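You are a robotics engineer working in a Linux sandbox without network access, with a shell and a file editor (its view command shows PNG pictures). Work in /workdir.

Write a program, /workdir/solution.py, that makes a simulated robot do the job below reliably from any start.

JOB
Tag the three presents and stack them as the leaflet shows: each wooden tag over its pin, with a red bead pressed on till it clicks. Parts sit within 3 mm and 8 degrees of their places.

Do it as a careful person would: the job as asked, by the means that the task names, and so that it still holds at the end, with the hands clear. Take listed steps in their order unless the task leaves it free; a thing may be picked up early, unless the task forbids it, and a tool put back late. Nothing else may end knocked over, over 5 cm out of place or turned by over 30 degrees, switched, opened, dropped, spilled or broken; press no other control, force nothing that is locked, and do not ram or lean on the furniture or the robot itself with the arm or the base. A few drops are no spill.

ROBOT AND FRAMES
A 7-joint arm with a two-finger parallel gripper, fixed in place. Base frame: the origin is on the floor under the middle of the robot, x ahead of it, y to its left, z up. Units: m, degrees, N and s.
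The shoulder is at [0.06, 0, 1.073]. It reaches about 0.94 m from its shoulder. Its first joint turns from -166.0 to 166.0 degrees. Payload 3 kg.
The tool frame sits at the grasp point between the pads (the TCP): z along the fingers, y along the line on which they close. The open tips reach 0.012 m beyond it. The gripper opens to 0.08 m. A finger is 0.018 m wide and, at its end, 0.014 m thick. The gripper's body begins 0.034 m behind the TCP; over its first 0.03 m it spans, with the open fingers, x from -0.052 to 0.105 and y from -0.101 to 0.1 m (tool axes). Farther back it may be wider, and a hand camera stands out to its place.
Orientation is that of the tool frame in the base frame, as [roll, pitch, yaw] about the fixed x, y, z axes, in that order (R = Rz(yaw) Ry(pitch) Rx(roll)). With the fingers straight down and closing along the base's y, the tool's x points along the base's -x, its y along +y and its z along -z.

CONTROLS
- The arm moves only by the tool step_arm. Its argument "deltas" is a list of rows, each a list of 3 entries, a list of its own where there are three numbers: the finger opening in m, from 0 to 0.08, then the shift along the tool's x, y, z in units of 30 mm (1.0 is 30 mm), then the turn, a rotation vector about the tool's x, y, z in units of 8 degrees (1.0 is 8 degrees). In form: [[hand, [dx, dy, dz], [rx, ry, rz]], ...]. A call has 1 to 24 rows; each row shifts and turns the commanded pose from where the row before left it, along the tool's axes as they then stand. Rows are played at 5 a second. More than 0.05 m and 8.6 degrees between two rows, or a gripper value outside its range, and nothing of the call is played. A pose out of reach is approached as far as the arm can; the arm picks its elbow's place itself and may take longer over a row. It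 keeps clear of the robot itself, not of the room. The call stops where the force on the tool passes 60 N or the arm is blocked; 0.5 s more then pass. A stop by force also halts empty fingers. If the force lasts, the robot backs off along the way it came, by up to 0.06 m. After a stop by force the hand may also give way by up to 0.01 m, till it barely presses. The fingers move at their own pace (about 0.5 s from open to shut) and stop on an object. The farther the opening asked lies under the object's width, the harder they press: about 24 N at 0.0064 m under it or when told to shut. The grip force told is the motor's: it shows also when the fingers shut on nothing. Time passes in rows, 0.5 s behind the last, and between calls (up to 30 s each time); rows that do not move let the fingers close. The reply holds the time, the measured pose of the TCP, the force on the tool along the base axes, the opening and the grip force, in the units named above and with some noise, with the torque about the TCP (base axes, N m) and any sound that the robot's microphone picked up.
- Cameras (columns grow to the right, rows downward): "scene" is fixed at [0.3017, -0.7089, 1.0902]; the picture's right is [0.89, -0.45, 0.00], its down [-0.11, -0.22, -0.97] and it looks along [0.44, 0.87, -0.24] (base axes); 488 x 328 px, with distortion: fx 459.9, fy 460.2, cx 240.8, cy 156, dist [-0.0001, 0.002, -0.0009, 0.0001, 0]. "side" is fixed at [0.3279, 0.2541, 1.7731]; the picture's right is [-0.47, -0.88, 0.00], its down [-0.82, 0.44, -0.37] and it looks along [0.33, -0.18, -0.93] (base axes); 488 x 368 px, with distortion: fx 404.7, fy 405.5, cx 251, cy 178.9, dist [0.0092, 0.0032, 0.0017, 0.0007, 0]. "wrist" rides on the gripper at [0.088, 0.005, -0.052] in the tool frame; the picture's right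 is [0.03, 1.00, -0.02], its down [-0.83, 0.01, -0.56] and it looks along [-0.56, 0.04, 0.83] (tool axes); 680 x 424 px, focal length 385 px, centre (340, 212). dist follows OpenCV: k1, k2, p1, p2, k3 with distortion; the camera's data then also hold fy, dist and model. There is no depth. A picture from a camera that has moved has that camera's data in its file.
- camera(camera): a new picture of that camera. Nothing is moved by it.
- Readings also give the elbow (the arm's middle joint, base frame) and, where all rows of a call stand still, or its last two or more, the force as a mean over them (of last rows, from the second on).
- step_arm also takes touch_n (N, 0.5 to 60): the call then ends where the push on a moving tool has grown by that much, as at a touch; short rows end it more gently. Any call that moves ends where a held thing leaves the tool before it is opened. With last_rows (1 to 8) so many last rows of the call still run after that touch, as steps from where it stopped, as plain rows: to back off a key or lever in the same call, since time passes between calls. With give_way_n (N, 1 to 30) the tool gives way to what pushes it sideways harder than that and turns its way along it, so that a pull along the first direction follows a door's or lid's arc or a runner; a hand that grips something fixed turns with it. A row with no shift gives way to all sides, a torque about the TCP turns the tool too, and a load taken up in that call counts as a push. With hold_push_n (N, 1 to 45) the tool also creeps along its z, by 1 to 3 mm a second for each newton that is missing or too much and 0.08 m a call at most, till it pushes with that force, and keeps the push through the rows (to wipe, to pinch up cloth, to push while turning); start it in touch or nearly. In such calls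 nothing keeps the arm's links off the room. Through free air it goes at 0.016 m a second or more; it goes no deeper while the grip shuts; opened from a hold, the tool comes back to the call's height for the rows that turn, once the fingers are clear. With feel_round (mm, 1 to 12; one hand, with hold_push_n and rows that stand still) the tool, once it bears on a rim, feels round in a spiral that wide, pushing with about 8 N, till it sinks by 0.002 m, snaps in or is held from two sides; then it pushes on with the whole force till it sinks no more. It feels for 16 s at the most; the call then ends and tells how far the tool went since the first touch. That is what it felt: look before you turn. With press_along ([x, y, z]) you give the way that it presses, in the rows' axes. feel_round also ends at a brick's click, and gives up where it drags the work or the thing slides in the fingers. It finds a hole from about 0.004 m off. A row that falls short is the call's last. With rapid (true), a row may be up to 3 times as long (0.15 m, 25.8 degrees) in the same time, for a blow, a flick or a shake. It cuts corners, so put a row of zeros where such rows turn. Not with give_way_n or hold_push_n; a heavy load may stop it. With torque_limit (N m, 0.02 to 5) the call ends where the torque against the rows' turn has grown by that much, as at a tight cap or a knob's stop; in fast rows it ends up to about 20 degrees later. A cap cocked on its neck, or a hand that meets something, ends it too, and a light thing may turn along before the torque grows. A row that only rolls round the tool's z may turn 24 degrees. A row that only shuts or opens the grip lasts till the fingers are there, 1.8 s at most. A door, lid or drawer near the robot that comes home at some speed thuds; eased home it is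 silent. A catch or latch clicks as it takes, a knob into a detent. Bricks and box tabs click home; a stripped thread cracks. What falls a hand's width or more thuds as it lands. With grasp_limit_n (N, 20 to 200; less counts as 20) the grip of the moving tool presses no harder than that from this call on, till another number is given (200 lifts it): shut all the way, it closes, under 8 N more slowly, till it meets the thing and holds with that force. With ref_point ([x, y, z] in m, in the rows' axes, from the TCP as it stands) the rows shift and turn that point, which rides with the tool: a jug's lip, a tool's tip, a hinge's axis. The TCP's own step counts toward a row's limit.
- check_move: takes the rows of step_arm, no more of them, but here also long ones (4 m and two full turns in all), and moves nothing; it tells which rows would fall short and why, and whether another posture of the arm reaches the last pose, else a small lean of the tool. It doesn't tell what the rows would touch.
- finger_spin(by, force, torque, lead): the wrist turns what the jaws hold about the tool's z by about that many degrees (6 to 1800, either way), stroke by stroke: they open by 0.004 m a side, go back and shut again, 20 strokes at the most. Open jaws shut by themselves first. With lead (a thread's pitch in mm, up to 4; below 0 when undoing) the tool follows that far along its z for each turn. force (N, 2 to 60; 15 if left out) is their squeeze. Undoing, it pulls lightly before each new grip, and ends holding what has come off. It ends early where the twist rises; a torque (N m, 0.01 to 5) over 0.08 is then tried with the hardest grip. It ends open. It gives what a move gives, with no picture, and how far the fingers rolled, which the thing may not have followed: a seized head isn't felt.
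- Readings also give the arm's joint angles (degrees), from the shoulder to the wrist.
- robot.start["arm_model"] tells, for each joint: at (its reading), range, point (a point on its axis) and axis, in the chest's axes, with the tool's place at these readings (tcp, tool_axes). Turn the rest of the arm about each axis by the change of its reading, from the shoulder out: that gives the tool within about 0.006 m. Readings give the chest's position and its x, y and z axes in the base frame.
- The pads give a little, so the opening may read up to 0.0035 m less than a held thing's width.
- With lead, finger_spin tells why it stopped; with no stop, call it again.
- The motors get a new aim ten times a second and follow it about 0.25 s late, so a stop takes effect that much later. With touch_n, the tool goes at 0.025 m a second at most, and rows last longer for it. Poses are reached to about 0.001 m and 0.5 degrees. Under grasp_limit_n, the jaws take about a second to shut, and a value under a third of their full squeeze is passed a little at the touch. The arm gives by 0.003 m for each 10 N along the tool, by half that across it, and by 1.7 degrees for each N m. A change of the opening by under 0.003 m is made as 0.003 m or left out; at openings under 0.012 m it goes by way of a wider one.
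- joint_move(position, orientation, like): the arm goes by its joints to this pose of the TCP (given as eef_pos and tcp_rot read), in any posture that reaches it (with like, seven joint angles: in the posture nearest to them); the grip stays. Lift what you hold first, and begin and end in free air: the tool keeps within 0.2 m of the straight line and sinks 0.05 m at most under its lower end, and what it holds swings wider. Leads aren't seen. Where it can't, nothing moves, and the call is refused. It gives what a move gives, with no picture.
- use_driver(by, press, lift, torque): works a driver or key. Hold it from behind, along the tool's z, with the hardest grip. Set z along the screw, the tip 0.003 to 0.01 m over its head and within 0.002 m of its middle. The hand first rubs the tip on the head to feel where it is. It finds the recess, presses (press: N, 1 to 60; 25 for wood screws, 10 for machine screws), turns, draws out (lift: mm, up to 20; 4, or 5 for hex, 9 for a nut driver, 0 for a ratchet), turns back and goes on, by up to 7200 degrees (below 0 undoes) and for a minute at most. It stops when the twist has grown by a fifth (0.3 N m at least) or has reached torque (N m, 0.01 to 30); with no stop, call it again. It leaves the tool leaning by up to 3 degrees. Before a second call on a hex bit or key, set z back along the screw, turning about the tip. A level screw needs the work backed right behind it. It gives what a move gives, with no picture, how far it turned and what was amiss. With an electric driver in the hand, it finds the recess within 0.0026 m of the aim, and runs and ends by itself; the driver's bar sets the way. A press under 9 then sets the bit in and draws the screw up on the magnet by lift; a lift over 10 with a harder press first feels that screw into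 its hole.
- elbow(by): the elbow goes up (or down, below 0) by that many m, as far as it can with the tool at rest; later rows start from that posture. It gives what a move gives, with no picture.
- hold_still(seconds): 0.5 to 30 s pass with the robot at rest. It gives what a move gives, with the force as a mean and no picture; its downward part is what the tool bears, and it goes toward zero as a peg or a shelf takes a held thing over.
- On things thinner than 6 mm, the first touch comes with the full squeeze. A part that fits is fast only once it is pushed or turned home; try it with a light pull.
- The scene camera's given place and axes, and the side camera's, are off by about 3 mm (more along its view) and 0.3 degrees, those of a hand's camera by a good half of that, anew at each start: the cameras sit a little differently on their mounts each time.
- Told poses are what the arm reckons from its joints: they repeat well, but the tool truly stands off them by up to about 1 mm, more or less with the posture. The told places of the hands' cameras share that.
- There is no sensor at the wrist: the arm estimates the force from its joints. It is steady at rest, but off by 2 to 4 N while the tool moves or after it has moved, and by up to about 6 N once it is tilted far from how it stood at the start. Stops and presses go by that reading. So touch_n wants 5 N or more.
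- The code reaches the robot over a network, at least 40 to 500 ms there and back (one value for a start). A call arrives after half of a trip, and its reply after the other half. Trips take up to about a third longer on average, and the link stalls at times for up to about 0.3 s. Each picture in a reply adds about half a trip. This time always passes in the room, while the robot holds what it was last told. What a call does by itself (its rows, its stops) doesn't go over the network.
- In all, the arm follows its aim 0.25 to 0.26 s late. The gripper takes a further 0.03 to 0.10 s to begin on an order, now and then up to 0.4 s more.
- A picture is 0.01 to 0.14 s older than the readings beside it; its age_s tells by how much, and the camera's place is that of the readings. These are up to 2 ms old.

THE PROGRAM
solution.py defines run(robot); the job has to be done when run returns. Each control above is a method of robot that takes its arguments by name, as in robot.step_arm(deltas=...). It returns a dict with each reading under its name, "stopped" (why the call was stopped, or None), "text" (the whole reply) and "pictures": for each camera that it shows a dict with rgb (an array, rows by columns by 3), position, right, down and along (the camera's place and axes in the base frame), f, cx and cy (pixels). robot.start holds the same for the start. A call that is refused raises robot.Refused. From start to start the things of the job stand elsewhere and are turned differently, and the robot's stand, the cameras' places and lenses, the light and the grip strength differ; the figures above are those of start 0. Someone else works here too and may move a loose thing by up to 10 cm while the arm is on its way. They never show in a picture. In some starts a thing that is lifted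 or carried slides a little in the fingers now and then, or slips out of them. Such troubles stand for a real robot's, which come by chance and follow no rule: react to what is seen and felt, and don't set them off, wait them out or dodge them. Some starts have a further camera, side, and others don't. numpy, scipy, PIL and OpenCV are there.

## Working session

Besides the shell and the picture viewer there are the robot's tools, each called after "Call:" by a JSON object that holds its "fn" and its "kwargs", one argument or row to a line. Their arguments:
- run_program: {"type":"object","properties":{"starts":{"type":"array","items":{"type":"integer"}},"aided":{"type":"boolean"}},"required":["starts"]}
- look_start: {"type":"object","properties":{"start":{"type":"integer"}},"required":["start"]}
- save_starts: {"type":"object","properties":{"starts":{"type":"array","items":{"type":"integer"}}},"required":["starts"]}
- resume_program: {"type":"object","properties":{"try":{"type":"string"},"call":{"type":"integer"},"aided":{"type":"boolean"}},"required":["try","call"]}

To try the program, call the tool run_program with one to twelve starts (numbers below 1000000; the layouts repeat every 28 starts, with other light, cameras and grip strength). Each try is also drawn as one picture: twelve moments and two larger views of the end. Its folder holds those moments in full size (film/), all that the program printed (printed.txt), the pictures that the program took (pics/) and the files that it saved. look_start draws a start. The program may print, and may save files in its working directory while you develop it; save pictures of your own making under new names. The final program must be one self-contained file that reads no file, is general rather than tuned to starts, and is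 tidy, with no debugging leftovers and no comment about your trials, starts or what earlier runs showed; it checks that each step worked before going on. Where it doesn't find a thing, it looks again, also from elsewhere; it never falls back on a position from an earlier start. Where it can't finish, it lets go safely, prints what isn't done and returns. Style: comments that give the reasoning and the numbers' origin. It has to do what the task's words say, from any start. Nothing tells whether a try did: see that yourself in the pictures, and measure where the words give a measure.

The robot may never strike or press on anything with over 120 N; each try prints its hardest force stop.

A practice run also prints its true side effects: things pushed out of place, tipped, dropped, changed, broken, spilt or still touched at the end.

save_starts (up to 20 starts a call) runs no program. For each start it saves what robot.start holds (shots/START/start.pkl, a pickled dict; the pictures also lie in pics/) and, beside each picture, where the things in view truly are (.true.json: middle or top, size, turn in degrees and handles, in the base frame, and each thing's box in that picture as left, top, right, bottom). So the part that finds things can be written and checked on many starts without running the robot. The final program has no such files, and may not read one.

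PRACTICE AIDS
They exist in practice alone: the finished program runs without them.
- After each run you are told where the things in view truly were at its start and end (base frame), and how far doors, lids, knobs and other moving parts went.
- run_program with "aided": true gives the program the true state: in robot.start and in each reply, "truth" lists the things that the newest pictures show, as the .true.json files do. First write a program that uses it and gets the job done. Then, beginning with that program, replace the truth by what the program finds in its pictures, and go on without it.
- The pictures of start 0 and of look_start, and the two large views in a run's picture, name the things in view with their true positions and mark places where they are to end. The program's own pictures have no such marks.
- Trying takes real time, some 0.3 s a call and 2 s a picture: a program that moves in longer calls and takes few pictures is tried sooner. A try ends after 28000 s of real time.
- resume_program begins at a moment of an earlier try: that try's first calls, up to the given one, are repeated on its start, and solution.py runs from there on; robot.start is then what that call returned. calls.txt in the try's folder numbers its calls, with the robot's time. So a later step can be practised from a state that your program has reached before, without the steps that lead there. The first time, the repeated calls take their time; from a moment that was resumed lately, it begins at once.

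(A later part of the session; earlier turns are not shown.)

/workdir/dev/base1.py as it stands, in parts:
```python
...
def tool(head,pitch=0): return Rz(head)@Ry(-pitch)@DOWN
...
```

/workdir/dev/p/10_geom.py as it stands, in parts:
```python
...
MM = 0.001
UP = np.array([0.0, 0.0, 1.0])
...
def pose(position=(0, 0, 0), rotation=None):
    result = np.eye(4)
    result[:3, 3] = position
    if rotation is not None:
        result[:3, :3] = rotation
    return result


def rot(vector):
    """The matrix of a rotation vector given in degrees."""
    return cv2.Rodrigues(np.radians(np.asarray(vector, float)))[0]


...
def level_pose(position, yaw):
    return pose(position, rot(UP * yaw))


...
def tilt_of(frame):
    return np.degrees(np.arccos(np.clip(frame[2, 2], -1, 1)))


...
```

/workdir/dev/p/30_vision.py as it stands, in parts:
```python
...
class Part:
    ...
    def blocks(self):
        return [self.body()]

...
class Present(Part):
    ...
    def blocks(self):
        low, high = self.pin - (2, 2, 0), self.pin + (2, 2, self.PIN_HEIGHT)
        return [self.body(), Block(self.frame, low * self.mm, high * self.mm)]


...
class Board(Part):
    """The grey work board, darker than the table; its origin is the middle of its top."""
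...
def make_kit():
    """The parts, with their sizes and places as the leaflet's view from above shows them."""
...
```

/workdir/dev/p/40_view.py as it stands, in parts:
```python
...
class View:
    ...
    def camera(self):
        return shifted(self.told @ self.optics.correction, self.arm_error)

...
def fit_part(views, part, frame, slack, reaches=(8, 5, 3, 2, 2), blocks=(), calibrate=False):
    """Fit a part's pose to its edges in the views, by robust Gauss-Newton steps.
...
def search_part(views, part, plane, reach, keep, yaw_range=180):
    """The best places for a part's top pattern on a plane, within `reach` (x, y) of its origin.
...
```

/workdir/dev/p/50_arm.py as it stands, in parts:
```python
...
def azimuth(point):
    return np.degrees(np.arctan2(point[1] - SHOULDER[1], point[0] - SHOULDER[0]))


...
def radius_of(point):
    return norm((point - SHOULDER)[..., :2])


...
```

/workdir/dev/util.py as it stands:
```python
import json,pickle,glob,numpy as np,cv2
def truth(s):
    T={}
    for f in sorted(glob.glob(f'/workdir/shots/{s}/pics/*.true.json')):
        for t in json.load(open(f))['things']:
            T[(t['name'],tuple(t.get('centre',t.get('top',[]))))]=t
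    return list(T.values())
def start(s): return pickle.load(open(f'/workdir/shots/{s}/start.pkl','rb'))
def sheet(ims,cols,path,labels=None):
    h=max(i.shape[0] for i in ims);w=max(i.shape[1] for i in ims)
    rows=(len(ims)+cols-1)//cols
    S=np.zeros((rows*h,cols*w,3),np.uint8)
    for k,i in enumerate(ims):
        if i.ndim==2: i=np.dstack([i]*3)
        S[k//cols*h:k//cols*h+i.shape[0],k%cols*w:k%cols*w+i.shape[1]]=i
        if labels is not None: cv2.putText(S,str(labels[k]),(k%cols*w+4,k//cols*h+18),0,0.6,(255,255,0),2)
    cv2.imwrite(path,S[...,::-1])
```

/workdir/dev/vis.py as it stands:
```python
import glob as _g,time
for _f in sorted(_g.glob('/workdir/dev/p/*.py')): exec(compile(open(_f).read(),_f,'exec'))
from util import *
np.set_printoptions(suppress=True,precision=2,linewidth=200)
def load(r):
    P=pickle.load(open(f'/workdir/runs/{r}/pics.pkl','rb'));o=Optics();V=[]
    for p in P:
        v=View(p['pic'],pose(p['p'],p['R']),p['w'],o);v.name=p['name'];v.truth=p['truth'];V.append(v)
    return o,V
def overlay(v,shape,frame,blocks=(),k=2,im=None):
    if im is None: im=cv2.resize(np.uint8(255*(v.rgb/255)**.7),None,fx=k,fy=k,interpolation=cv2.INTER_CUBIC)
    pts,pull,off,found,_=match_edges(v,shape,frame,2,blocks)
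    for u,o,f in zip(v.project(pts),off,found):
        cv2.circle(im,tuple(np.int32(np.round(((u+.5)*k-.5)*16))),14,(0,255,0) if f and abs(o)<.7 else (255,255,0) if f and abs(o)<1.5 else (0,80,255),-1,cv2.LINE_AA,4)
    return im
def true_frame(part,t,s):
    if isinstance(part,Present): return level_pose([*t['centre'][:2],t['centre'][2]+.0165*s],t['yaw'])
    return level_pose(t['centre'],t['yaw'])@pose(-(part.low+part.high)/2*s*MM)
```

```bash
cd /workdir/dev; python3 -c "
from util import *
for t in truth(0): print(t)
s=start(0); print(s.keys()); print(s['arm_model']); print(s['text'][:1500])
"; cat plan.py | head -80; ls ../runs; cat ../runs/012_start113/log.txt | head -30
```

```text
{'name': 'big brown present', 'centre': [0.661, 0.105, 0.772], 'size': [0.234, 0.14, 0.054], 'yaw': -175.0, 'tilt': 0, 'foot_top_z': [0.746, 0.799], 'box': [94, 217, 252, 363]}
{'name': 'slim green present', 'centre': [0.641, 0.31, 0.772], 'size': [0.05, 0.122, 0.054], 'yaw': 40.0, 'tilt': 0, 'foot_top_z': [0.746, 0.799], 'box': [287, 245, 380, 326]}
{'name': 'starry present', 'centre': [0.77, 0.433, 0.772], 'size': [0.05, 0.108, 0.054], 'yaw': -6.0, 'tilt': 0, 'foot_top_z': [0.746, 0.799], 'box': [371, 323, 449, 369]}
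{'name': 'reindeer tag', 'centre': [0.758, -0.227, 0.754], 'size': [0.053, 0.076, 0.003], 'yaw': -84.0, 'tilt': 0, 'foot_top_z': [0.753, 0.756], 'box': [0, 341, 8, 350]}
{'name': 'nutcracker tag', 'centre': [0.751, -0.148, 0.754], 'size': [0.027, 0.083, 0.003], 'yaw': -90.0, 'tilt': 0, 'foot_top_z': [0.753, 0.756], 'box': [12, 312, 44, 350]}
{'name': 'candy cane tag', 'centre': [0.751, -0.082, 0.754], 'size': [0.035, 0.071, 0.003], 'yaw': -89.0, 'tilt': 0, 'foot_top_z': [0.753, 0.756], 'box': [59, 315, 86, 343]}
{'name': 'red bead', 'centre': [0.644, -0.218, 0.753], 'size': [0.017, 0.017, 0.015], 'yaw': 16.0, 'tilt': 0, 'foot_top_z': [0.746, 0.761]}
{'name': 'red bead', 'centre': [0.572, -0.1, 0.753], 'size': [0.017, 0.017, 0.015], 'yaw': 144.0, 'tilt': 0, 'foot_top_z': [0.746, 0.761], 'box': [3, 231, 20, 245]}
{'name': 'red bead', 'centre': [0.635, -0.126, 0.753], 'size': [0.017, 0.017, 0.015], 'yaw': 122.0, 'tilt': 0, 'foot_top_z': [0.746, 0.761], 'box': [4, 268, 20, 281]}
dict_keys(['stopped', 'text', 't', 'eef_pos', 'tcp_rot', 'force', 'moment', 'gripper_width', 'grasp_force', 'joint angles', 'elbow', 'chest position', 'chest axes', 'pictures', 'arm_model'])
{'at': [50.29, -25.19, -3.95, 140.21, -1.87, 64.94, 47.44], 'range': [[-164.0, 164.0], [-99.0, 99.0], [-164.0, 164.0], [6.0, 174.0], [-164.0, 164.0], [-33.0, 179.0], [-209.0, 119.0]], 'point': [[0.06, 0.0, 0.0], [0.06, 0.0, 0.0], [-0.0259, -0.1034, 0.286], [0.026, -0.0498, 0.321], [0.2866, 0.2306, 0.233], [0.2866, 0.2306, 0.233], [0.3461, 0.2955, 0.126]], 'axis': [[0.0, 0.0, 1.0], [-0.7693, 0.6389, 0.0], [-0.2719, -0.3274, 0.9049], [-0.7276, 0.6854, 0.0293], [0.612, 0.6678, -0.4236], [-0.7373, 0.6756, -0.0002], [0.0001, -0.0002, -1.0]], 'slides': [False, False, False, False, False, False, False], 'tcp': [0.3461,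 0.2954, 0.026], 'tool_axes': [[-1.0, -0.0011, -0.0001], [-0.0011, 1.0, -0.0002], [0.0001, -0.0002, -1.0]]}
t: 0.0
eef_pos: [0.3462, 0.2954, 1.099]
tcp_rot: [180.0, 0.0, -179.9]
force: [0.0, 0.0, 0.0]
moment: [0.0, 0.0, 0.0]
gripper_width: 0.0801
grasp_force: 0.0
joint angles: [50.3, -25.2, -4.0, 140.2, -1.9, 64.9, 47.4]
elbow: [0.0261, -0.0499, 1.3939]
chest position: [0.0, -0.0, 1.073]
chest axes: [[1.0, 0.0, 0.0], [0.0, 1.0, 0.0], [0.0, 0.0, 1.0]]
from util import *
from scipy.ndimage import map_coordinates as mc
fs=sorted(glob.glob('../runs/005_start0/pics/*wrist.png'))[2:6]
Q=[[[238,162],[691,162],[690,438],[234,432]],[[1257-952,160],[1717-952,161],[1717-952,441],[1253-952,435]],[[190,730-594],[719,726-594],[720,1047-594],[188,1045-594]],[[1224-952,727-594],[1757-952,726-594],[1758-952,1050-594],[1219-952,1043-594]]]
out=[]
for f,q in zip(fs,Q):
    im=cv2.imread(f)[::-1,::-1].copy();q=(np.float32(q)+.5)/1.4-.5
    dst=np.float32([[-125,-75],[125,-75],[125,75],[-125,75]])*6+[810,510]
    for it in range(3):
        H=cv2.getPerspectiveTransform(np.float32(q),np.float32(dst));w=cv2.warpPerspective(im,H,(1620,1020),flags=cv2.INTER_CUBIC);g=w.mean(2)
        L=[]
        for k in range(4):
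            a,b=dst[k],dst[(k+1)%4];t=(b-a)/np.linalg.norm(b-a);n=np.array([t[1],-t[0]]);P=[]
            for u in np.linspace(.05,.95,40):
                p=a+(b-a)*u;s=np.arange(-12,13);v=mc(g,(p+s[:,None]*n).T[::-1],order=1);d=np.maximum(np.gradient(v),0)**2;P.append(p+n*(d@s)/d.sum())
            vx,vy,x,y=cv2.fitLine(np.float32(P),cv2.DIST_HUBER,0,.01,.01).ravel();L.append(np.cross([x,y,1],[x+vx*100,y+vy*100,1]))
        C=np.array([np.cross(L[k-1],L[k]) for k in range(4)]);C=C[:,:2]/C[:,2:]
        q=cv2.perspectiveTransform(C[None],np.linalg.inv(H))[0]
    out.append(w.astype(float))
w=np.mean(out,0);cv2.imwrite('../v/plan.png',np.uint8(255*(w/255)**.6))
def edges(v,off):
    d=np.linalg.norm(np.gradient(v,axis=0),axis=1)
    return [round(float((i+(d[i-1]-d[i+1])/2/(d[i-1]-2*d[i]+d[i+1])-off)/6),1) for i in range(3,len(d)-3) if d[i]==d[i-3:i+4].max() and d[i]>3.5]
print('x at y=-55',edges(w[510+54*6:510+56*6].mean(0),810))
print('x at y=45',edges(w[510-47*6:510-45*6].mean(0),810))
for x in (-110,-15,2,70,108): print('y at x',x,[-e for e in edges(w[:,810+x*6-5:810+x*6+5].mean(1),510)])
002_start1
004_start0
005_start0
006_start0
007_start2
007_start30
007_start58
008_start0
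009_start0
010_start0
011_start0
012_start113
012_start116
012_start117
012_start118
012_start121
012_start127
012_start129
012_start132
012_start133
012_start135
012_start136
012_start137cat: ../runs/012_start113/log.txt: No such file or directory
```

```bash
cd /workdir/dev; python3 -c "
from vis import *
o,V=load('012_start116')
sheet([v.rgb for v in V[:6]],2,'../v/a.png')
"; cat e4.py; cat e3.py | head -120
```

```text
def run(robot):
    r=Spy(robot);a=Arm(r);c=robot.start['pictures']['scene'];P=np.array(c['position']);d=unit(np.array(c['along'])*(1,1,0));p=P+d*.5;p[2]=P[2]-.05
    h=np.degrees(np.arctan2(d[1],d[0]));a.opening=.03
    for k in (0,-90,90):
        a.move(hand_pose(p,h+k),rest=2);r.camera(camera='scene')
    for pos,h,l in (((.5,0,1.),0,0),((.75,0,1.),0,0),((.6,.3,.95),0,0)):
      for sg in (1,-1):
        az=azimuth(np.array(pos));a.move(hand_pose(pos,az+(170 if sg>0 else -80)))
        for k in range(8):
            o=robot.step_arm(deltas=[[.03,[0,0,0],[0,0,-sg]]]);print(pos,(170 if sg>0 else -80)+sg*8*(k+1),o['joint angles'],o['tcp_rot'],o["joints allow a turn about the tool's z of"],o['stopped'])
        a.read(robot.step_arm(deltas=[[.03,[0,0,0],[0,0,sg]]]*10));a.aim=a.tool
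    pickle.dump(PICS,open('pics.pkl','wb'))
def run(robot):
  try:
    r=Spy(robot);a=Arm(r)
    def tr(n): print('  truth',[(x['name'],x['centre'],x['yaw'],x['tilt'],x['foot_top_z']) for x in r.truth if any(k in x['name'] for k in n.split()) and x['centre'][2]>.76])
    a.grip(0)
    G=hand_pose((.706,.094,.808+TIP),185);a.move(shifted(G,UP*.005),stride=.01)
    a.move(shifted(G,-UP*.004),stride=.001,touch_n=6)
    for k in range(10):
        a.move(shifted(a.aim,-UP*.002),rest=2)
        if a.force[2]>48 or 'click' in a.reply['text']: print(a.reply['text']);break
    a.look();tr('bead brown rein');a.move(shifted(G,UP*.08));a.look();tr('bead brown rein')
    G=hand_pose((.633,.065,.850+TIP),95);a.move(shifted(G,UP*.04));a.move(shifted(G,UP*.002),stride=.01)
    for f in (15,30,45):
        a.move(rest=6,hold_push_n=f);a.aim=a.tool;print(a.reply['text']);a.look();tr('bead green')
    a.move(shifted(G,UP*.08));a.look();tr('bead green')
  finally: pickle.dump(PICS,open('pics.pkl','wb'))
```

View /workdir/v/a.png

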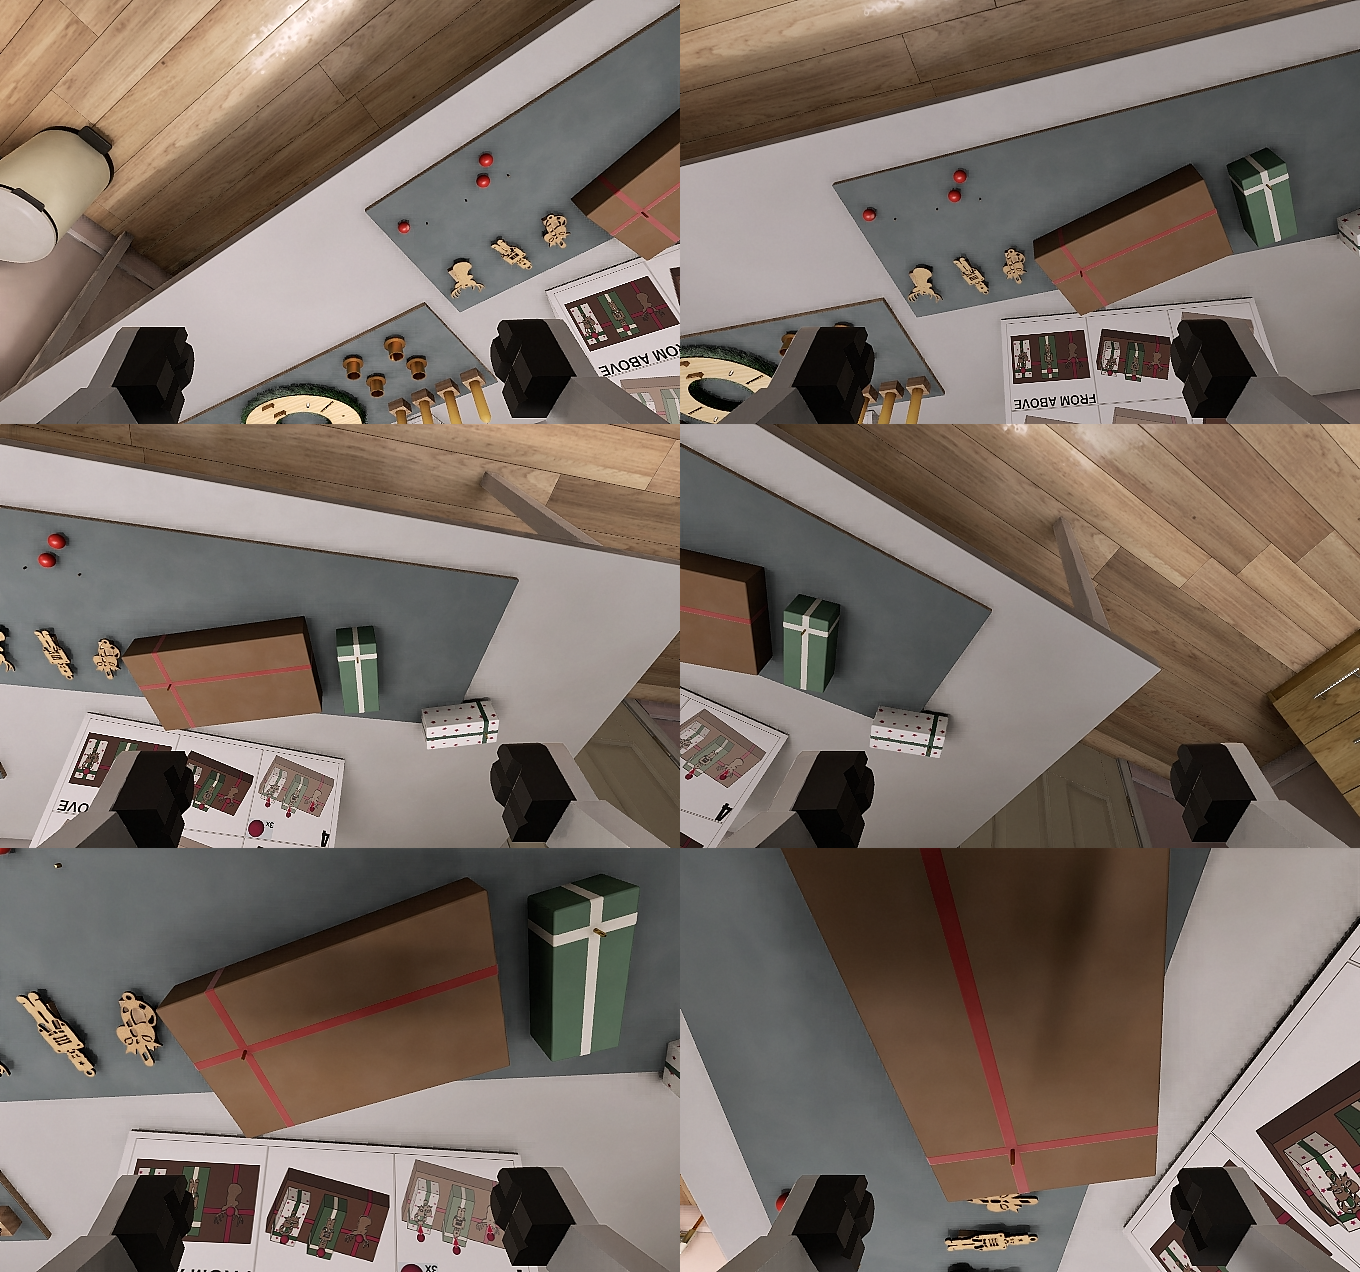

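```bash
cd /workdir/dev; cat e2.py; ls ../runs/009_start0 ../runs/010_start0; cat ../runs/010_start0/printed.txt | cut -c1-260 | head -90
```

```text
TAGS=[Tag('reindeer',REINDEER_OUTLINE),Tag('nutcracker',NUTCRACKER_OUTLINE),Tag('candy',CANDY_OUTLINE)]
PR=[Present('brown',(250,150),(-78,18),(.7,-1,.3),None),Present('green',(54,130),(0,44),(.4,.3,.3),None),Present('starry',(54,115),(0,37),(-.4,-.3,-.3),None)]
BEAD=Bead()
def run(robot):
  try:
    r=Spy(robot);a=Arm(r);T=robot.start['truth'];o=a.optics;o.scale=T[0]['size'][0]/.25
    def vp(p,h,d):
        H=hand_pose((0,0,0),h);c=H@a.mount;ray=c[:3,:3]@unit(np.array([0,-.1,1.]))
        return shifted(H,p-ray*d-c[:3,3])
    def see(p,h,d):
        a.move(vp(p,h,d),rest=1);return a.look()
    def tr(n): print('  truth',[(x['name'],x['centre'],x['yaw'],x['tilt'],x['foot_top_z']) for x in r.truth if any(k in x['name'] for k in n.split())])
    def settle(G):
        for k in range(4):
            e=G[:3,3]-a.tool[:3,3];print('   err',e*1e3,rot_vector(G@inv(a.tool)))
            if norm(e[:2])<.00025: break
            a.move(shifted(a.aim,e*.8),rest=1)
    def top(t): return level_pose([*t['centre'][:2],t['foot_top_z'][0]+.045*o.scale],t['yaw'])
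    B=top(T[0])
    vs=[see(B[:3,3],h,d) for h,d in ((170,.25),(95,.2),(20,.27),(-60,.2),(-10,.17))]
    f=fit_shape(vs,PR[0],B,(9,9,9,1,1,5),(10,8,5,3,3,2,2,2),calibrate=True);B=f.frame;s=o.scale;print('brown',show(B),f.score,s,o.correction[:3,3]*1e3)
    pin=apply(B,PR[0].pin*s);G=hand_pose(pin+UP*(TIP+.002),5)
    a.opening=.02;a.move(shifted(G,UP*.04));a.move(G,stride=.005,touch_n=8);a.look();a.grip(0);a.look()
    a.move(shifted(G,(-.03,0,0)),stride=.004,touch_n=20);a.move(rest=2);a.grip(.02);a.move(shifted(a.aim,UP*.05))
    v=see(B[:3,3],20,.4);tr('present tag');T=r.truth;g=lambda n:[x for x in r.truth if n in x['name']][0]
    B=top(g('brown'));B=fit_shape([v,see(B[:3,3],60,.22)],PR[0],B,(9,9,9,1,1,5)).frame;print('brown',show(B))
    v=see(np.array([.64,.31,.79]),130,.2);Gr=fit_shape([v],PR[1],top(g('green')),(9,9,9,1,1,5)).frame;print('green',show(Gr))
    grasp=hand_pose((0,0,-.008),90);G=Gr@grasp;a.opening=.075
    a.move(shifted(G,UP*.05));a.move(G,stride=.005,touch_n=8);a.look();a.grip(0);a.move(shifted(G,UP*.075),rest=2);v=a.look();tr('green')
    f=fit_shape([v],PR[1],a.tool@inv(grasp),(3,3,3,2,2,2));H=inv(a.tool)@f.frame;print('held',show(grasp@H),f.score,f.count)
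    goal=B@pose(np.array([3,0,45])*MM*s);G=goal@inv(H)
    a.move(shifted(G,UP*.03));a.look();a.move(shifted(G,UP*.004),stride=.01);settle(shifted(G,UP*.004));a.move(shifted(a.aim,-UP*.008),stride=.001,touch_n=5);print('touch',(a.tool-G)[:3,3]*1e3);a.move(rest=2)
    a.grip(a.width+.01);a.move(shifted(a.aim,UP*.06));v=see(goal[:3,3],-85,.2);tr('green brown')
    Gr=fit_shape([v],PR[1],goal,(9,9,9,1,1,5)).frame;print('placed',show(inv(goal)@Gr))
    for sh,name,gp,guess,P,pr in ((TAGS[1],'nut',(0,-40),(.75,-.148,.755),Gr,PR[1]),(TAGS[0],'rein',(-2.6,-36),(.758,-.227,.755),B,PR[0])):
        a.move(shifted(a.aim,UP*.05));v=see(np.array(guess),10,.2);t=g(name)
        F=level_pose(t['centre'],t['yaw'])@pose(-(sh.low+sh.high)/2*s)
        f=fit_shape([v],sh,F,(3,3,3,1,1,3),(4,3,2,2,2));F=f.frame;print(name,show(F),f.score)
        grasp=hand_pose(np.array([*gp,0])*MM*s+UP*(TIP-.0055),-90 if name=='nut' else 90);G=F@grasp;a.opening=.044
        a.move(shifted(G,UP*.05));a.move(G,stride=.005,touch_n=8,rest=1);v=a.look();f=fit_shape([v],sh,F,(3,3,3,1,1,3),(4,3,2,2,2));print(name,show(f.frame),f.score)
        a.grip(0);a.move(shifted(G,UP*.13),rest=2);v=a.look()
        f=fit_shape([v],sh,a.tool@inv(grasp),(2,2,1,2,2,4),(8,6,4,3,2,2,2));H=inv(a.tool)@f.frame;print('held',show(grasp@H),f.score,f.count)
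        goal=P@pose(pr.pin*s+UP*.0031*s);G=goal@inv(H)
        a.move(shifted(G,UP*(a.aim[2,3]-G[2,3])));a.move(shifted(G,UP*.02),rest=1);v=a.look()
        f=fit_shape([v],sh,a.tool@H,(2,2,1,2,2,4),(4,3,2,2,2));H=inv(a.tool)@f.frame;print('held',show(grasp@H),f.score,f.count)
        f=fit_shape([v],pr,P,(2,2,.3,.2,.2,1),(5,3,2,2),blocks=[Block(f.frame,sh.low*s,sh.high*s)]);print('present again',show(inv(P)@f.frame),f.score,f.count)
        goal=f.frame@pose(pr.pin*s+UP*.0031*s);G=goal@inv(H)
        a.move(shifted(G,UP*.015),rest=1);settle(shifted(G,UP*.015));a.look()
        a.move(shifted(a.aim,-UP*.006),stride=.001,touch_n=6,rest=2);a.look();a.move(shifted(a.aim,-UP*.005),stride=.001,touch_n=6,rest=2);a.look();tr(name+' green')
        a.grip(.04);a.look();tr(name+' green');a.move(shifted(a.aim,UP*.08));a.look();tr(name+' green')
    for guess,P,pr,hd in (((.635,-.126,.753),Gr,PR[1],95),((.572,-.1,.753),B,PR[0],185)):
        a.move(shifted(a.aim,UP*.05));v=see(np.array(guess),10,.2);t=min([x for x in r.truth if 'bead' in x['name']],key=lambda x:norm(np.array(x['centre'])-guess))
        F=pose(t['centre']);grasp=hand_pose(UP*(TIP-.0072*s+.002),10);a.opening=.035
        a.move(shifted(F@grasp,UP*.03),rest=1);v2=a.look();f=fit_shape([v,v2],BEAD,F,(3,3,3,.01,.01,.01));F=f.frame;print('bead',show(F),f.score,'board+foot',(B[2,3]-.045*s+.0072*s)*1e3)
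        F[2,3]=B[2,3]-.045*s+.0072*s;F=fit_shape([v,v2],BEAD,F,(3,3,.05,.01,.01,.01)).frame
        G=F@grasp;a.move(G,stride=.005,touch_n=8,rest=1);settle(G);a.look();a.grip(0);H=inv(a.tool)@F;a.look();a.move(shifted(G,UP*.13),rest=2)
        goal=P@pose(pr.pin*s+UP*(.0031+.0072)*s);G=hand_pose((0,0,0),hd);G=shifted(G,goal[:3,3]-(G@H)[:3,3])
        a.move(shifted(G,UP*(a.aim[2,3]-G[2,3])));a.move(shifted(G,UP*.025),rest=1);v=a.look()
        f=fit_shape([v],pr,P,(2,2,.3,.2,.2,1),(5,3,2,2));print('present again',show(inv(P)@f.frame),f.score,f.count)
        a.move(shifted(G,UP*.012),rest=1);settle(shifted(G,UP*.012));a.look();print('home z',G[2,3])
        for k in range(16):
            a.move(shifted(a.aim,-UP*.0015),rest=2);print('  z',(a.tool[2,3]-G[2,3])*1e3)
            if k%3==2:a.look();tr('bead green')
            if a.force[2]>45 or 'click' in a.reply['text']: print(a.reply['text']);break
        a.look();tr('bead green');a.move(shifted(a.tool,UP*.0),rest=2);a.grip(.03);a.look();a.move(shifted(a.aim,UP*.08));a.look();tr('bead green')
  finally: pickle.dump(PICS,open('pics.pkl','wb'))
../runs/009_start0:
calls.txt
film
film.png
pics
pics.pkl
printed.txt
solution.py

../runs/010_start0:
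calls.txt
film
film.png
pics
pics.pkl
printed.txt
solution.py
   #1 247.7 step_ n=2  [704.5  94.7 879.1] F [0.34, 1.67, 0.42] w 0.0 16.7 q [17, 32, -9, 104, 7, 45, -182]  
   #2 249.6 step_ n=6  [705.8  94.  824.7] F [1.9, 0.1, -0.7] w 0.0 17.2 q [17, 38, -10, 103, 9, 40, -182]  
   #3 252.2 step_ n=10 {'touch_n': 6} [705.9  94.3 819.8] F [1.0, -0.1, 0.6] w 0.0 16.7 q [17, 38, -9, 103, 9, 40, -182] stopped in row 9: the force on the tool changed by as much as was asked; the commanded pose now lies on the row's line, as far along as the
   #4 253.5 step_ n=3  [706.   94.2 819.8] F [-0.2, -0.37, 3.76] w 0.0 16.9 q [17, 38, -9, 103, 9, 40, -182]  
   #5 254.8 step_ n=3  [706.2  94.1 819.7] F [-2.0, -0.64, 7.64] w 0.0 16.6 q [17, 38, -9, 103, 9, 40, -182]  
   #6 256.2 step_ n=3  [706.6  94.1 819.8] F [-2.9, -0.68, 11.13] w 0.0 17.2 q [17, 38, -9, 103, 9, 40, -182]  
   #7 257.5 step_ n=3  [706.8  94.2 819.7] F [-3.14, -1.53, 14.51] w 0.0 17.0 q [17, 38, -9, 103, 9, 40, -182]  
   #8 258.8 step_ n=3  [706.9  94.2 819.6] F [-3.8, -0.55, 17.98] w 0.0 17.1 q [17, 38, -9, 103, 9, 40, -182]  
   #9 260.1 step_ n=3  [707.3  94.3 819.6] F [-4.87, -0.57, 21.56] w 0.0 16.9 q [17, 38, -9, 103, 9, 40, -182]  
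   #10 261.4 step_ n=3  [708.3  94.3 819.5] F [-5.25, -0.6, 24.49] w 0.0 16.9 q [17, 39, -9, 102, 9, 39, -182]  
   #11 262.7 step_ n=3  [708.7  94.4 819.3] F [-5.01, -1.42, 26.17] w 0.0 16.5 q [17, 39, -9, 102, 9, 39, -182]  
   #12 264.0 step_ n=3  [708.7  94.3 819. ] F [-4.37, -0.59, 29.52] w 0.0 17.1 q [16, 39, -9, 102, 9, 39, -182]  
   #13 265.3 step_ n=3  [708.9  94.3 818.9] F [-5.06, -0.9, 33.03] w 0.0 17.3 q [16, 39, -9, 102, 9, 39, -182]  
   #14 pic 0
  truth [('big brown present', [0.634, 0.107, 0.772], -176.0, 0, [0.746, 0.799]), ('reindeer tag', [0.706, 0.107, 0.789], -176.0, 0, [0.788, 0.79]), ('red bead', [0.709, 0.094, 0.799], -41.0, 5, [0.791, 0.808]), ('red bead', [0.636, 0.065, 0.842], -156.0, 0, [
   #15 266.9 step_ n=3  [704.1  94.1 880.4] F [0.8, 0.6, -1.0] w 0.0 16.8 q [17, 32, -9, 104, 6, 46, -180]  
   #16 pic 1
  truth [('big brown present', [0.634, 0.107, 0.772], -176.0, 0, [0.746, 0.799]), ('reindeer tag', [0.706, 0.107, 0.789], -176.0, 0, [0.788, 0.79]), ('red bead', [0.708, 0.094, 0.8], -40.0, 0, [0.792, 0.808]), ('red bead', [0.636, 0.065, 0.842], -156.0, 0, [0.
   #17 270.2 step_ n=12  [633.2  65.3 902.5] F [2.7, 2.3, 1.1] w 0.0 17.0 q [34, 20, -28, 121, 15, 42, -99]  
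   #18 271.8 step_ n=4  [633.   64.6 864.3] F [-0.2, 2.5, 2.0] w 0.0 16.5 q [31, 25, -25, 121, 17, 38, -101]  
   #19 273.6 step_ n=6 {'hold_push_n': 15} [633.7  65.  861.6] F [-2.12, 1.15, 12.26] w 0.0 16.4 q [31, 25, -25, 121, 18, 37, -101]  
t: 273.6
eef_pos: [0.6337, 0.065, 0.8616]
tcp_rot: [-179.9, 0.4, -84.7]
force: [-2.9, 0.8, 16.4]
mean force: [-2.12, 1.15, 12.26]
moment: [-0.24, -0.02, 0.05]
gripper_width: 0.0
grasp_force: 16.4
joint angles: [31.2, 25.2, -24.7, 121.0, 17.8, 37.1, -101.0]
elbow: [0.251, 0.0751, 1.3271]
joints allow a turn about the tool's z of: [250.0, -160.0]
chest position: [-0.0004, -0.0001, 1.0731]
chest axes: [[1.0, 0.0, 0.0004], [0.0, 1.0, 0.0001], [-0.0004, -0.0001, 1.0]]
   #20 pic 2
  truth [('slim green present', [0.632, 0.106, 0.814], -174.0, 0, [0.787, 0.841]), ('red bead', [0.708, 0.094, 0.8], -40.0, 0, [0.792, 0.808]), ('red bead', [0.636, 0.065, 0.842], -156.0, 0, [0.834, 0.849])]
   #21 275.9 step_ n=6 {'hold_push_n': 30} [634.7  65.  861. ] F [-5.03, 1.23, 28.32] w 0.0 16.8 q [31, 25, -24, 121, 18, 37, -101]  
t: 275.9
eef_pos: [0.6347, 0.065, 0.861]
tcp_rot: [-179.5, 0.5, -84.7]
force: [-4.5, 1.0, 30.3]
mean force: [-5.03, 1.23, 28.32]
moment: [-0.25, 0.03, -0.01]
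gripper_width: 0.0
grasp_force: 16.8
joint angles: [30.9, 25.3, -24.4, 121.0, 17.9, 36.6, -101.2]
elbow: [0.252, 0.075, 1.3269]
joints allow a turn about the tool's z of: [250.0, -160.0]
chest position: [-0.0007, -0.0002, 1.0731]
chest axes: [[1.0, 0.0, 0.0007], [0.0, 1.0, 0.0001], [-0.0007, -0.0001, 1.0]]
   #22 pic 3
  truth [('slim green present', [0.633, 0.106, 0.814], -174.0, 0, [0.787, 0.841]), ('red bead', [0.708, 0.094, 0.8], -40.0, 0, [0.792, 0.808]), ('red bead', [0.638, 0.065, 0.842], -156.0, 1, [0.834, 0.849])]
   #23 278.1 step_ n=6 {'hold_push_n': 45} [636.3  64.9 860. ] F [-6.88, 1.25, 42.36] w 0.0 17.1 q [31, 26, -24, 121, 18, 36, -102]  {'heard': 'snap'}
t: 278.1
eef_pos: [0.6363, 0.0649, 0.86]
tcp_rot: [-179.1, 0.5, -84.7]
force: [-6.4, 1.3, 44.3]
mean force: [-6.88, 1.25, 42.36]
moment: [-0.28, 0.0, 0.0]
gripper_width: 0.0
grasp_force: 17.1
joint angles: [30.6, 25.5, -24.1, 120.9, 18.2, 36.0, -101.5]
elbow: [0.253, 0.0749, 1.3261]
joints allow a turn about the tool's z of: [250.0, -160.0]
chest position: [-0.001, -0.0002, 1.0731]
chest axes: [[1.0, 0.0, 0.001], [0.0, 1.0, 0.0001], [-0.001, -0.0001, 1.0]]
heard: snap
   #24 pic 4
  truth [('slim green present', [0.634, 0.106, 0.814], -173.0, 0, [0.787, 0.841]), ('red bead', [0.708, 0.094, 0.8], -40.0, 0, [0.792, 0.808]), ('red bead', [0.639, 0.065, 0.84], -156.0, 3, [0.832, 0.848])]
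   #25 279.6 step_ n=3  [630.2  65.5 920.4] F [1.1, 1.7, 1.9] w 0.0 17.1 q [33, 18, -27, 121, 11, 45, -96]  
   #26 pic 5
  truth [('slim green present', [0.634, 0.106, 0.815], -173.0, 0, [0.788, 0.841]), ('red bead', [0.708, 0.095, 0.8], -40.0, 0, [0.792, 0.808]), ('red bead', [0.638, 0.065, 0.841], -156.0, 0, [0.833, 0.848])]
```

```bash
cd /workdir/dev; cat > t9.py <<'E'
from vis import *
import sys
out={}
for r in (113,116,117,118,121,127,129,132,133,135,136,137):
    o,V=load('012_start%d'%r);T=truth(r%28);s=T[0]['size'][0]/.25;P,G,Bd=make_kit();br=P[0];t0=time.time()
    v=V[1];az=azimuth(v.tool[:3,3]);pl=level_pose(np.array([.06,0,.795])+rot(UP*az)@(.66,0,0),az)
    F=max([fit_part([v],br,x,(20,20,15,1,1,5)) for x in search_part([v],br,pl,(.3,.35),3)],key=lambda f:f.score).frame
    W=[V[1],V[2]]+V[4:8]
    eye=v.camera[:3,3];mm=br.mm;res=[]
    for k in np.arange(.92,1.09,.02):
        br.mm=mm*k;f=fit_part(W,br,pose(eye+(F[:3,3]-eye)*k,F[:3,:3]),(5,5,5,1,1,2),(12,8,5));res.append((f.score,br.mm,f.frame))
    print(r,np.array([x[0] for x in res]),end=' ')
    _,br.mm,F=max(res,key=lambda x:x[0])
    f=fit_part(W,br,F,(20,20,20,1,1,5),(12,10,8,5,3,3,2,2,2,2),calibrate=True);br.frame=f.frame
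    print('   s %.4f true %.4f'%(br.mm*1e3,s),'err',(f.frame[:3,3]-[*T[0]['centre'][:2],T[0]['foot_top_z'][0]+.045*s])*1e3,'corr',o.correction[:3,3]*1e3,'%.2f'%f.score,'tilt %.2f'%tilt_of(f.frame),'%.1fs'%(time.time()-t0))
    b=Board();b.mm=br.mm;z=f.frame[2,3]-45*br.mm;az=azimuth(f.frame[:3,3])
    c=search_part(V[:4],b,level_pose([*f.frame[:2,3],z],az-90),(.3,.25),2,90);fb=fit_part(V[:4],b,c[0],(20,20,1,.1,.1,5),(20,12,8,5,3,2),br.blocks())
    out[r]=(br.mm,o.correction,f.frame,fb.frame)
pickle.dump(out,open('cal012.pkl','wb'))
E
python3 t9.py
cat > t10.py <<'E'
from vis import *
for L in range(28):
    T=truth(L);s=T[0]['size'][0]/.25
    P,G,B=make_kit();o=[]
    for t in T:
        if t['tilt'] and ('bead' in t['name'] or 'tag' in t['name'] or 'present' in t['name']): o.append('TILT %s %s'%(t['name'],t['tilt']))
        for p,n in zip(P,('brown','green','starry')):
            if n in t['name']:
                p.mm=s*MM;p.frame=true_frame(p,t,s);c=p.frame[:3,3]
                if n!='brown' and radius_of(c)>.79: o.append('%s r %.0f pin %.0f axis %.0f z %.0f'%(n,radius_of(c)*1e3,radius_of(p.at(p.pin))*1e3,abs((t['yaw']+90-azimuth(c)+90)%180-90),(t['foot_top_z'][0]-T[0]['foot_top_z'][0])*1e3))
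    b=P[0];pins=b.at([(-78,18,0),(3,44,0),(90,37,0),(-80,-18,0),(90,0,0)])
    print(L,'s %.2f'%s,len([t for t in T if 'bead' in t['name']]),np.round(radius_of(pins)*1e3),o)
E
python3 t10.py
```

```text
113 [0.22 0.24 0.19 0.42 0.58 0.52 0.41 0.17 0.18]    s 0.9697 true 0.9680 err [0.46 0.34 1.78] corr [ 1.39 -0.83 -2.9 ] 0.99 tilt 0.11 2.4s
116 [0.3  0.49 0.65 0.46 0.36 0.21 0.22 0.23 0.21]    s 0.9241 true 0.9240 err [-0.42  0.38 -0.08] corr [ 0.74 -0.25 -3.51] 0.94 tilt 0.13 2.4s
117 [0.23 0.2  0.59 0.55 0.34 0.23 0.23 0.23 0.21]    s 0.9239 true 0.9280 err [0.69 0.14 0.8 ] corr [-1.04 -3.61 -0.44] 0.97 tilt 0.33 2.3s
118 [0.17 0.16 0.29 0.43 0.7  0.49 0.27 0.28 0.28]    s 0.9588 true 0.9560 err [-0.63 -0.25  0.24] corr [-1.37 -1.31 -0.8 ] 0.89 tilt 0.08 2.2s
121 [0.21 0.44 0.6  0.68 0.4  0.23 0.25 0.26 0.25]    s 0.9345 true 0.9320 err [-0.14 -0.08 -0.79] corr [ 0.91 -2.17  2.76] 0.98 tilt 0.06 2.2s
127 [0.19 0.17 0.22 0.27 0.4  0.5  0.69 0.34 0.21]    s 0.9969 true 0.9960 err [ 0.06 -0.3   1.53] corr [0.32 0.49 2.2 ] 0.93 tilt 0.10 2.2s
129 [0.31 0.31 0.57 0.56 0.55 0.26 0.28 0.28 0.28]    s 0.9390 true 0.9400 err [ 0.06 -0.04 -1.57] corr [-0.31 -2.64 -1.68] 0.96 tilt 0.13 2.2s
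132 [0.16 0.16 0.49 0.56 0.5  0.23 0.2  0.22 0.21]    s 0.9426 true 0.9400 err [-0.09 -0.18  0.44] corr [0.14 0.29 3.7 ] 0.86 tilt 0.06 2.2s
133 [0.22 0.25 0.32 0.31 0.34 0.31 0.22 0.17 0.18]    s 0.9233 true 0.9240 err [-0.3  -0.19 -0.33] corr [-0.74 -2.27  0.79] 0.96 tilt 0.07 2.3s
135 [0.16 0.16 0.15 0.24 0.32 0.49 0.26 0.18 0.16]    s 0.9694 true 0.9680 err [ 0.13  0.31 -0.76] corr [-0.84 -1.52 -3.55] 0.89 tilt 0.14 2.2s
136 [0.19 0.19 0.38 0.55 0.53 0.39 0.21 0.19 0.22]    s 0.9475 true 0.9480 err [ 0.14 -0.21  0.66] corr [-0.81 -1.83  0.05] 0.86 tilt 0.12 2.4s
137 [0.18 0.22 0.33 0.79 0.63 0.42 0.24 0.18 0.22]    s 0.9549 true 0.9560 err [-0.04  0.14  0.21] corr [-0.06 -3.17  1.64] 0.96 tilt 0.05 2.3s
0 s 0.94 3 [682. 605. 524. 686. 526.] ['starry r 832 pin 853 axis 53 z 0']
1 s 0.97 3 [577. 563. 593. 612. 627.] ['TILT starry present 6', 'starry r 821 pin 794 axis 41 z -8']
2 s 0.93 3 [499. 428. 385. 524. 414.] []
3 s 0.94 3 [765. 771. 754. 733. 719.] ['TILT starry present 7']
4 s 0.92 3 [744. 693. 675. 775. 708.] ['starry r 843 pin 847 axis 85 z 0']
5 s 0.93 3 [587. 662. 726. 566. 709.] ['green r 864 pin 901 axis 25 z -8']
6 s 0.96 3 [788. 785. 758. 757. 723.] []
7 s 0.97 3 [659. 624. 631. 694. 666.] []
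8 s 0.95 3 [625. 649. 651. 591. 617.] []
9 s 0.93 3 [755. 687. 607. 751. 598.] []
10 s 0.98 3 [743. 682. 603. 732. 586.] ['starry r 809 pin 841 axis 26 z 0']
11 s 0.93 3 [745. 758. 748. 713. 714.] []
12 s 0.95 3 [590. 669. 751. 588. 750.] ['starry r 792 pin 785 axis 79 z 0']
13 s 0.97 3 [690. 689. 665. 658. 630.] []
14 s 0.98 3 [741. 660. 575. 746. 578.] []
15 s 1.00 3 [740. 690. 619. 723. 595.] ['green r 873 pin 851 axis 59 z 0']
16 s 0.98 3 [593. 676. 757. 583. 749.] ['starry r 807 pin 831 axis 49 z 0']
17 s 0.94 3 [859. 782. 701. 863. 702.] ['green r 870 pin 860 axis 75 z 0', 'starry r 797 pin 805 axis 78 z 0']
18 s 0.94 3 [563. 643. 720. 553. 714.] []
19 s 0.92 3 [568. 643. 723. 568. 724.] ['green r 791 pin 784 axis 79 z 0']
20 s 0.94 3 [828. 804. 758. 802. 728.] ['TILT slim green present 5', 'green r 899 pin 885 axis 70 z -9']
21 s 0.92 3 [702. 644. 618. 732. 650.] ['TILT starry present 5', 'starry r 855 pin 860 axis 83 z -9']
22 s 0.94 3 [557. 637. 710. 543. 700.] ['TILT starry present 6']
23 s 0.97 3 [644. 605. 545. 624. 517.] []
24 s 0.95 3 [701. 658. 595. 682. 570.] []
25 s 0.96 3 [678. 758. 840. 675. 838.] ['TILT starry present 7', 'starry r 889 pin 885 axis 81 z -8']
26 s 0.97 3 [725. 663. 585. 715. 568.] ['starry r 812 pin 847 axis 16 z 0']
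27 s 0.97 3 [707. 719. 709. 673. 673.] ['starry r 790 pin 821 axis 32 z 0']
```

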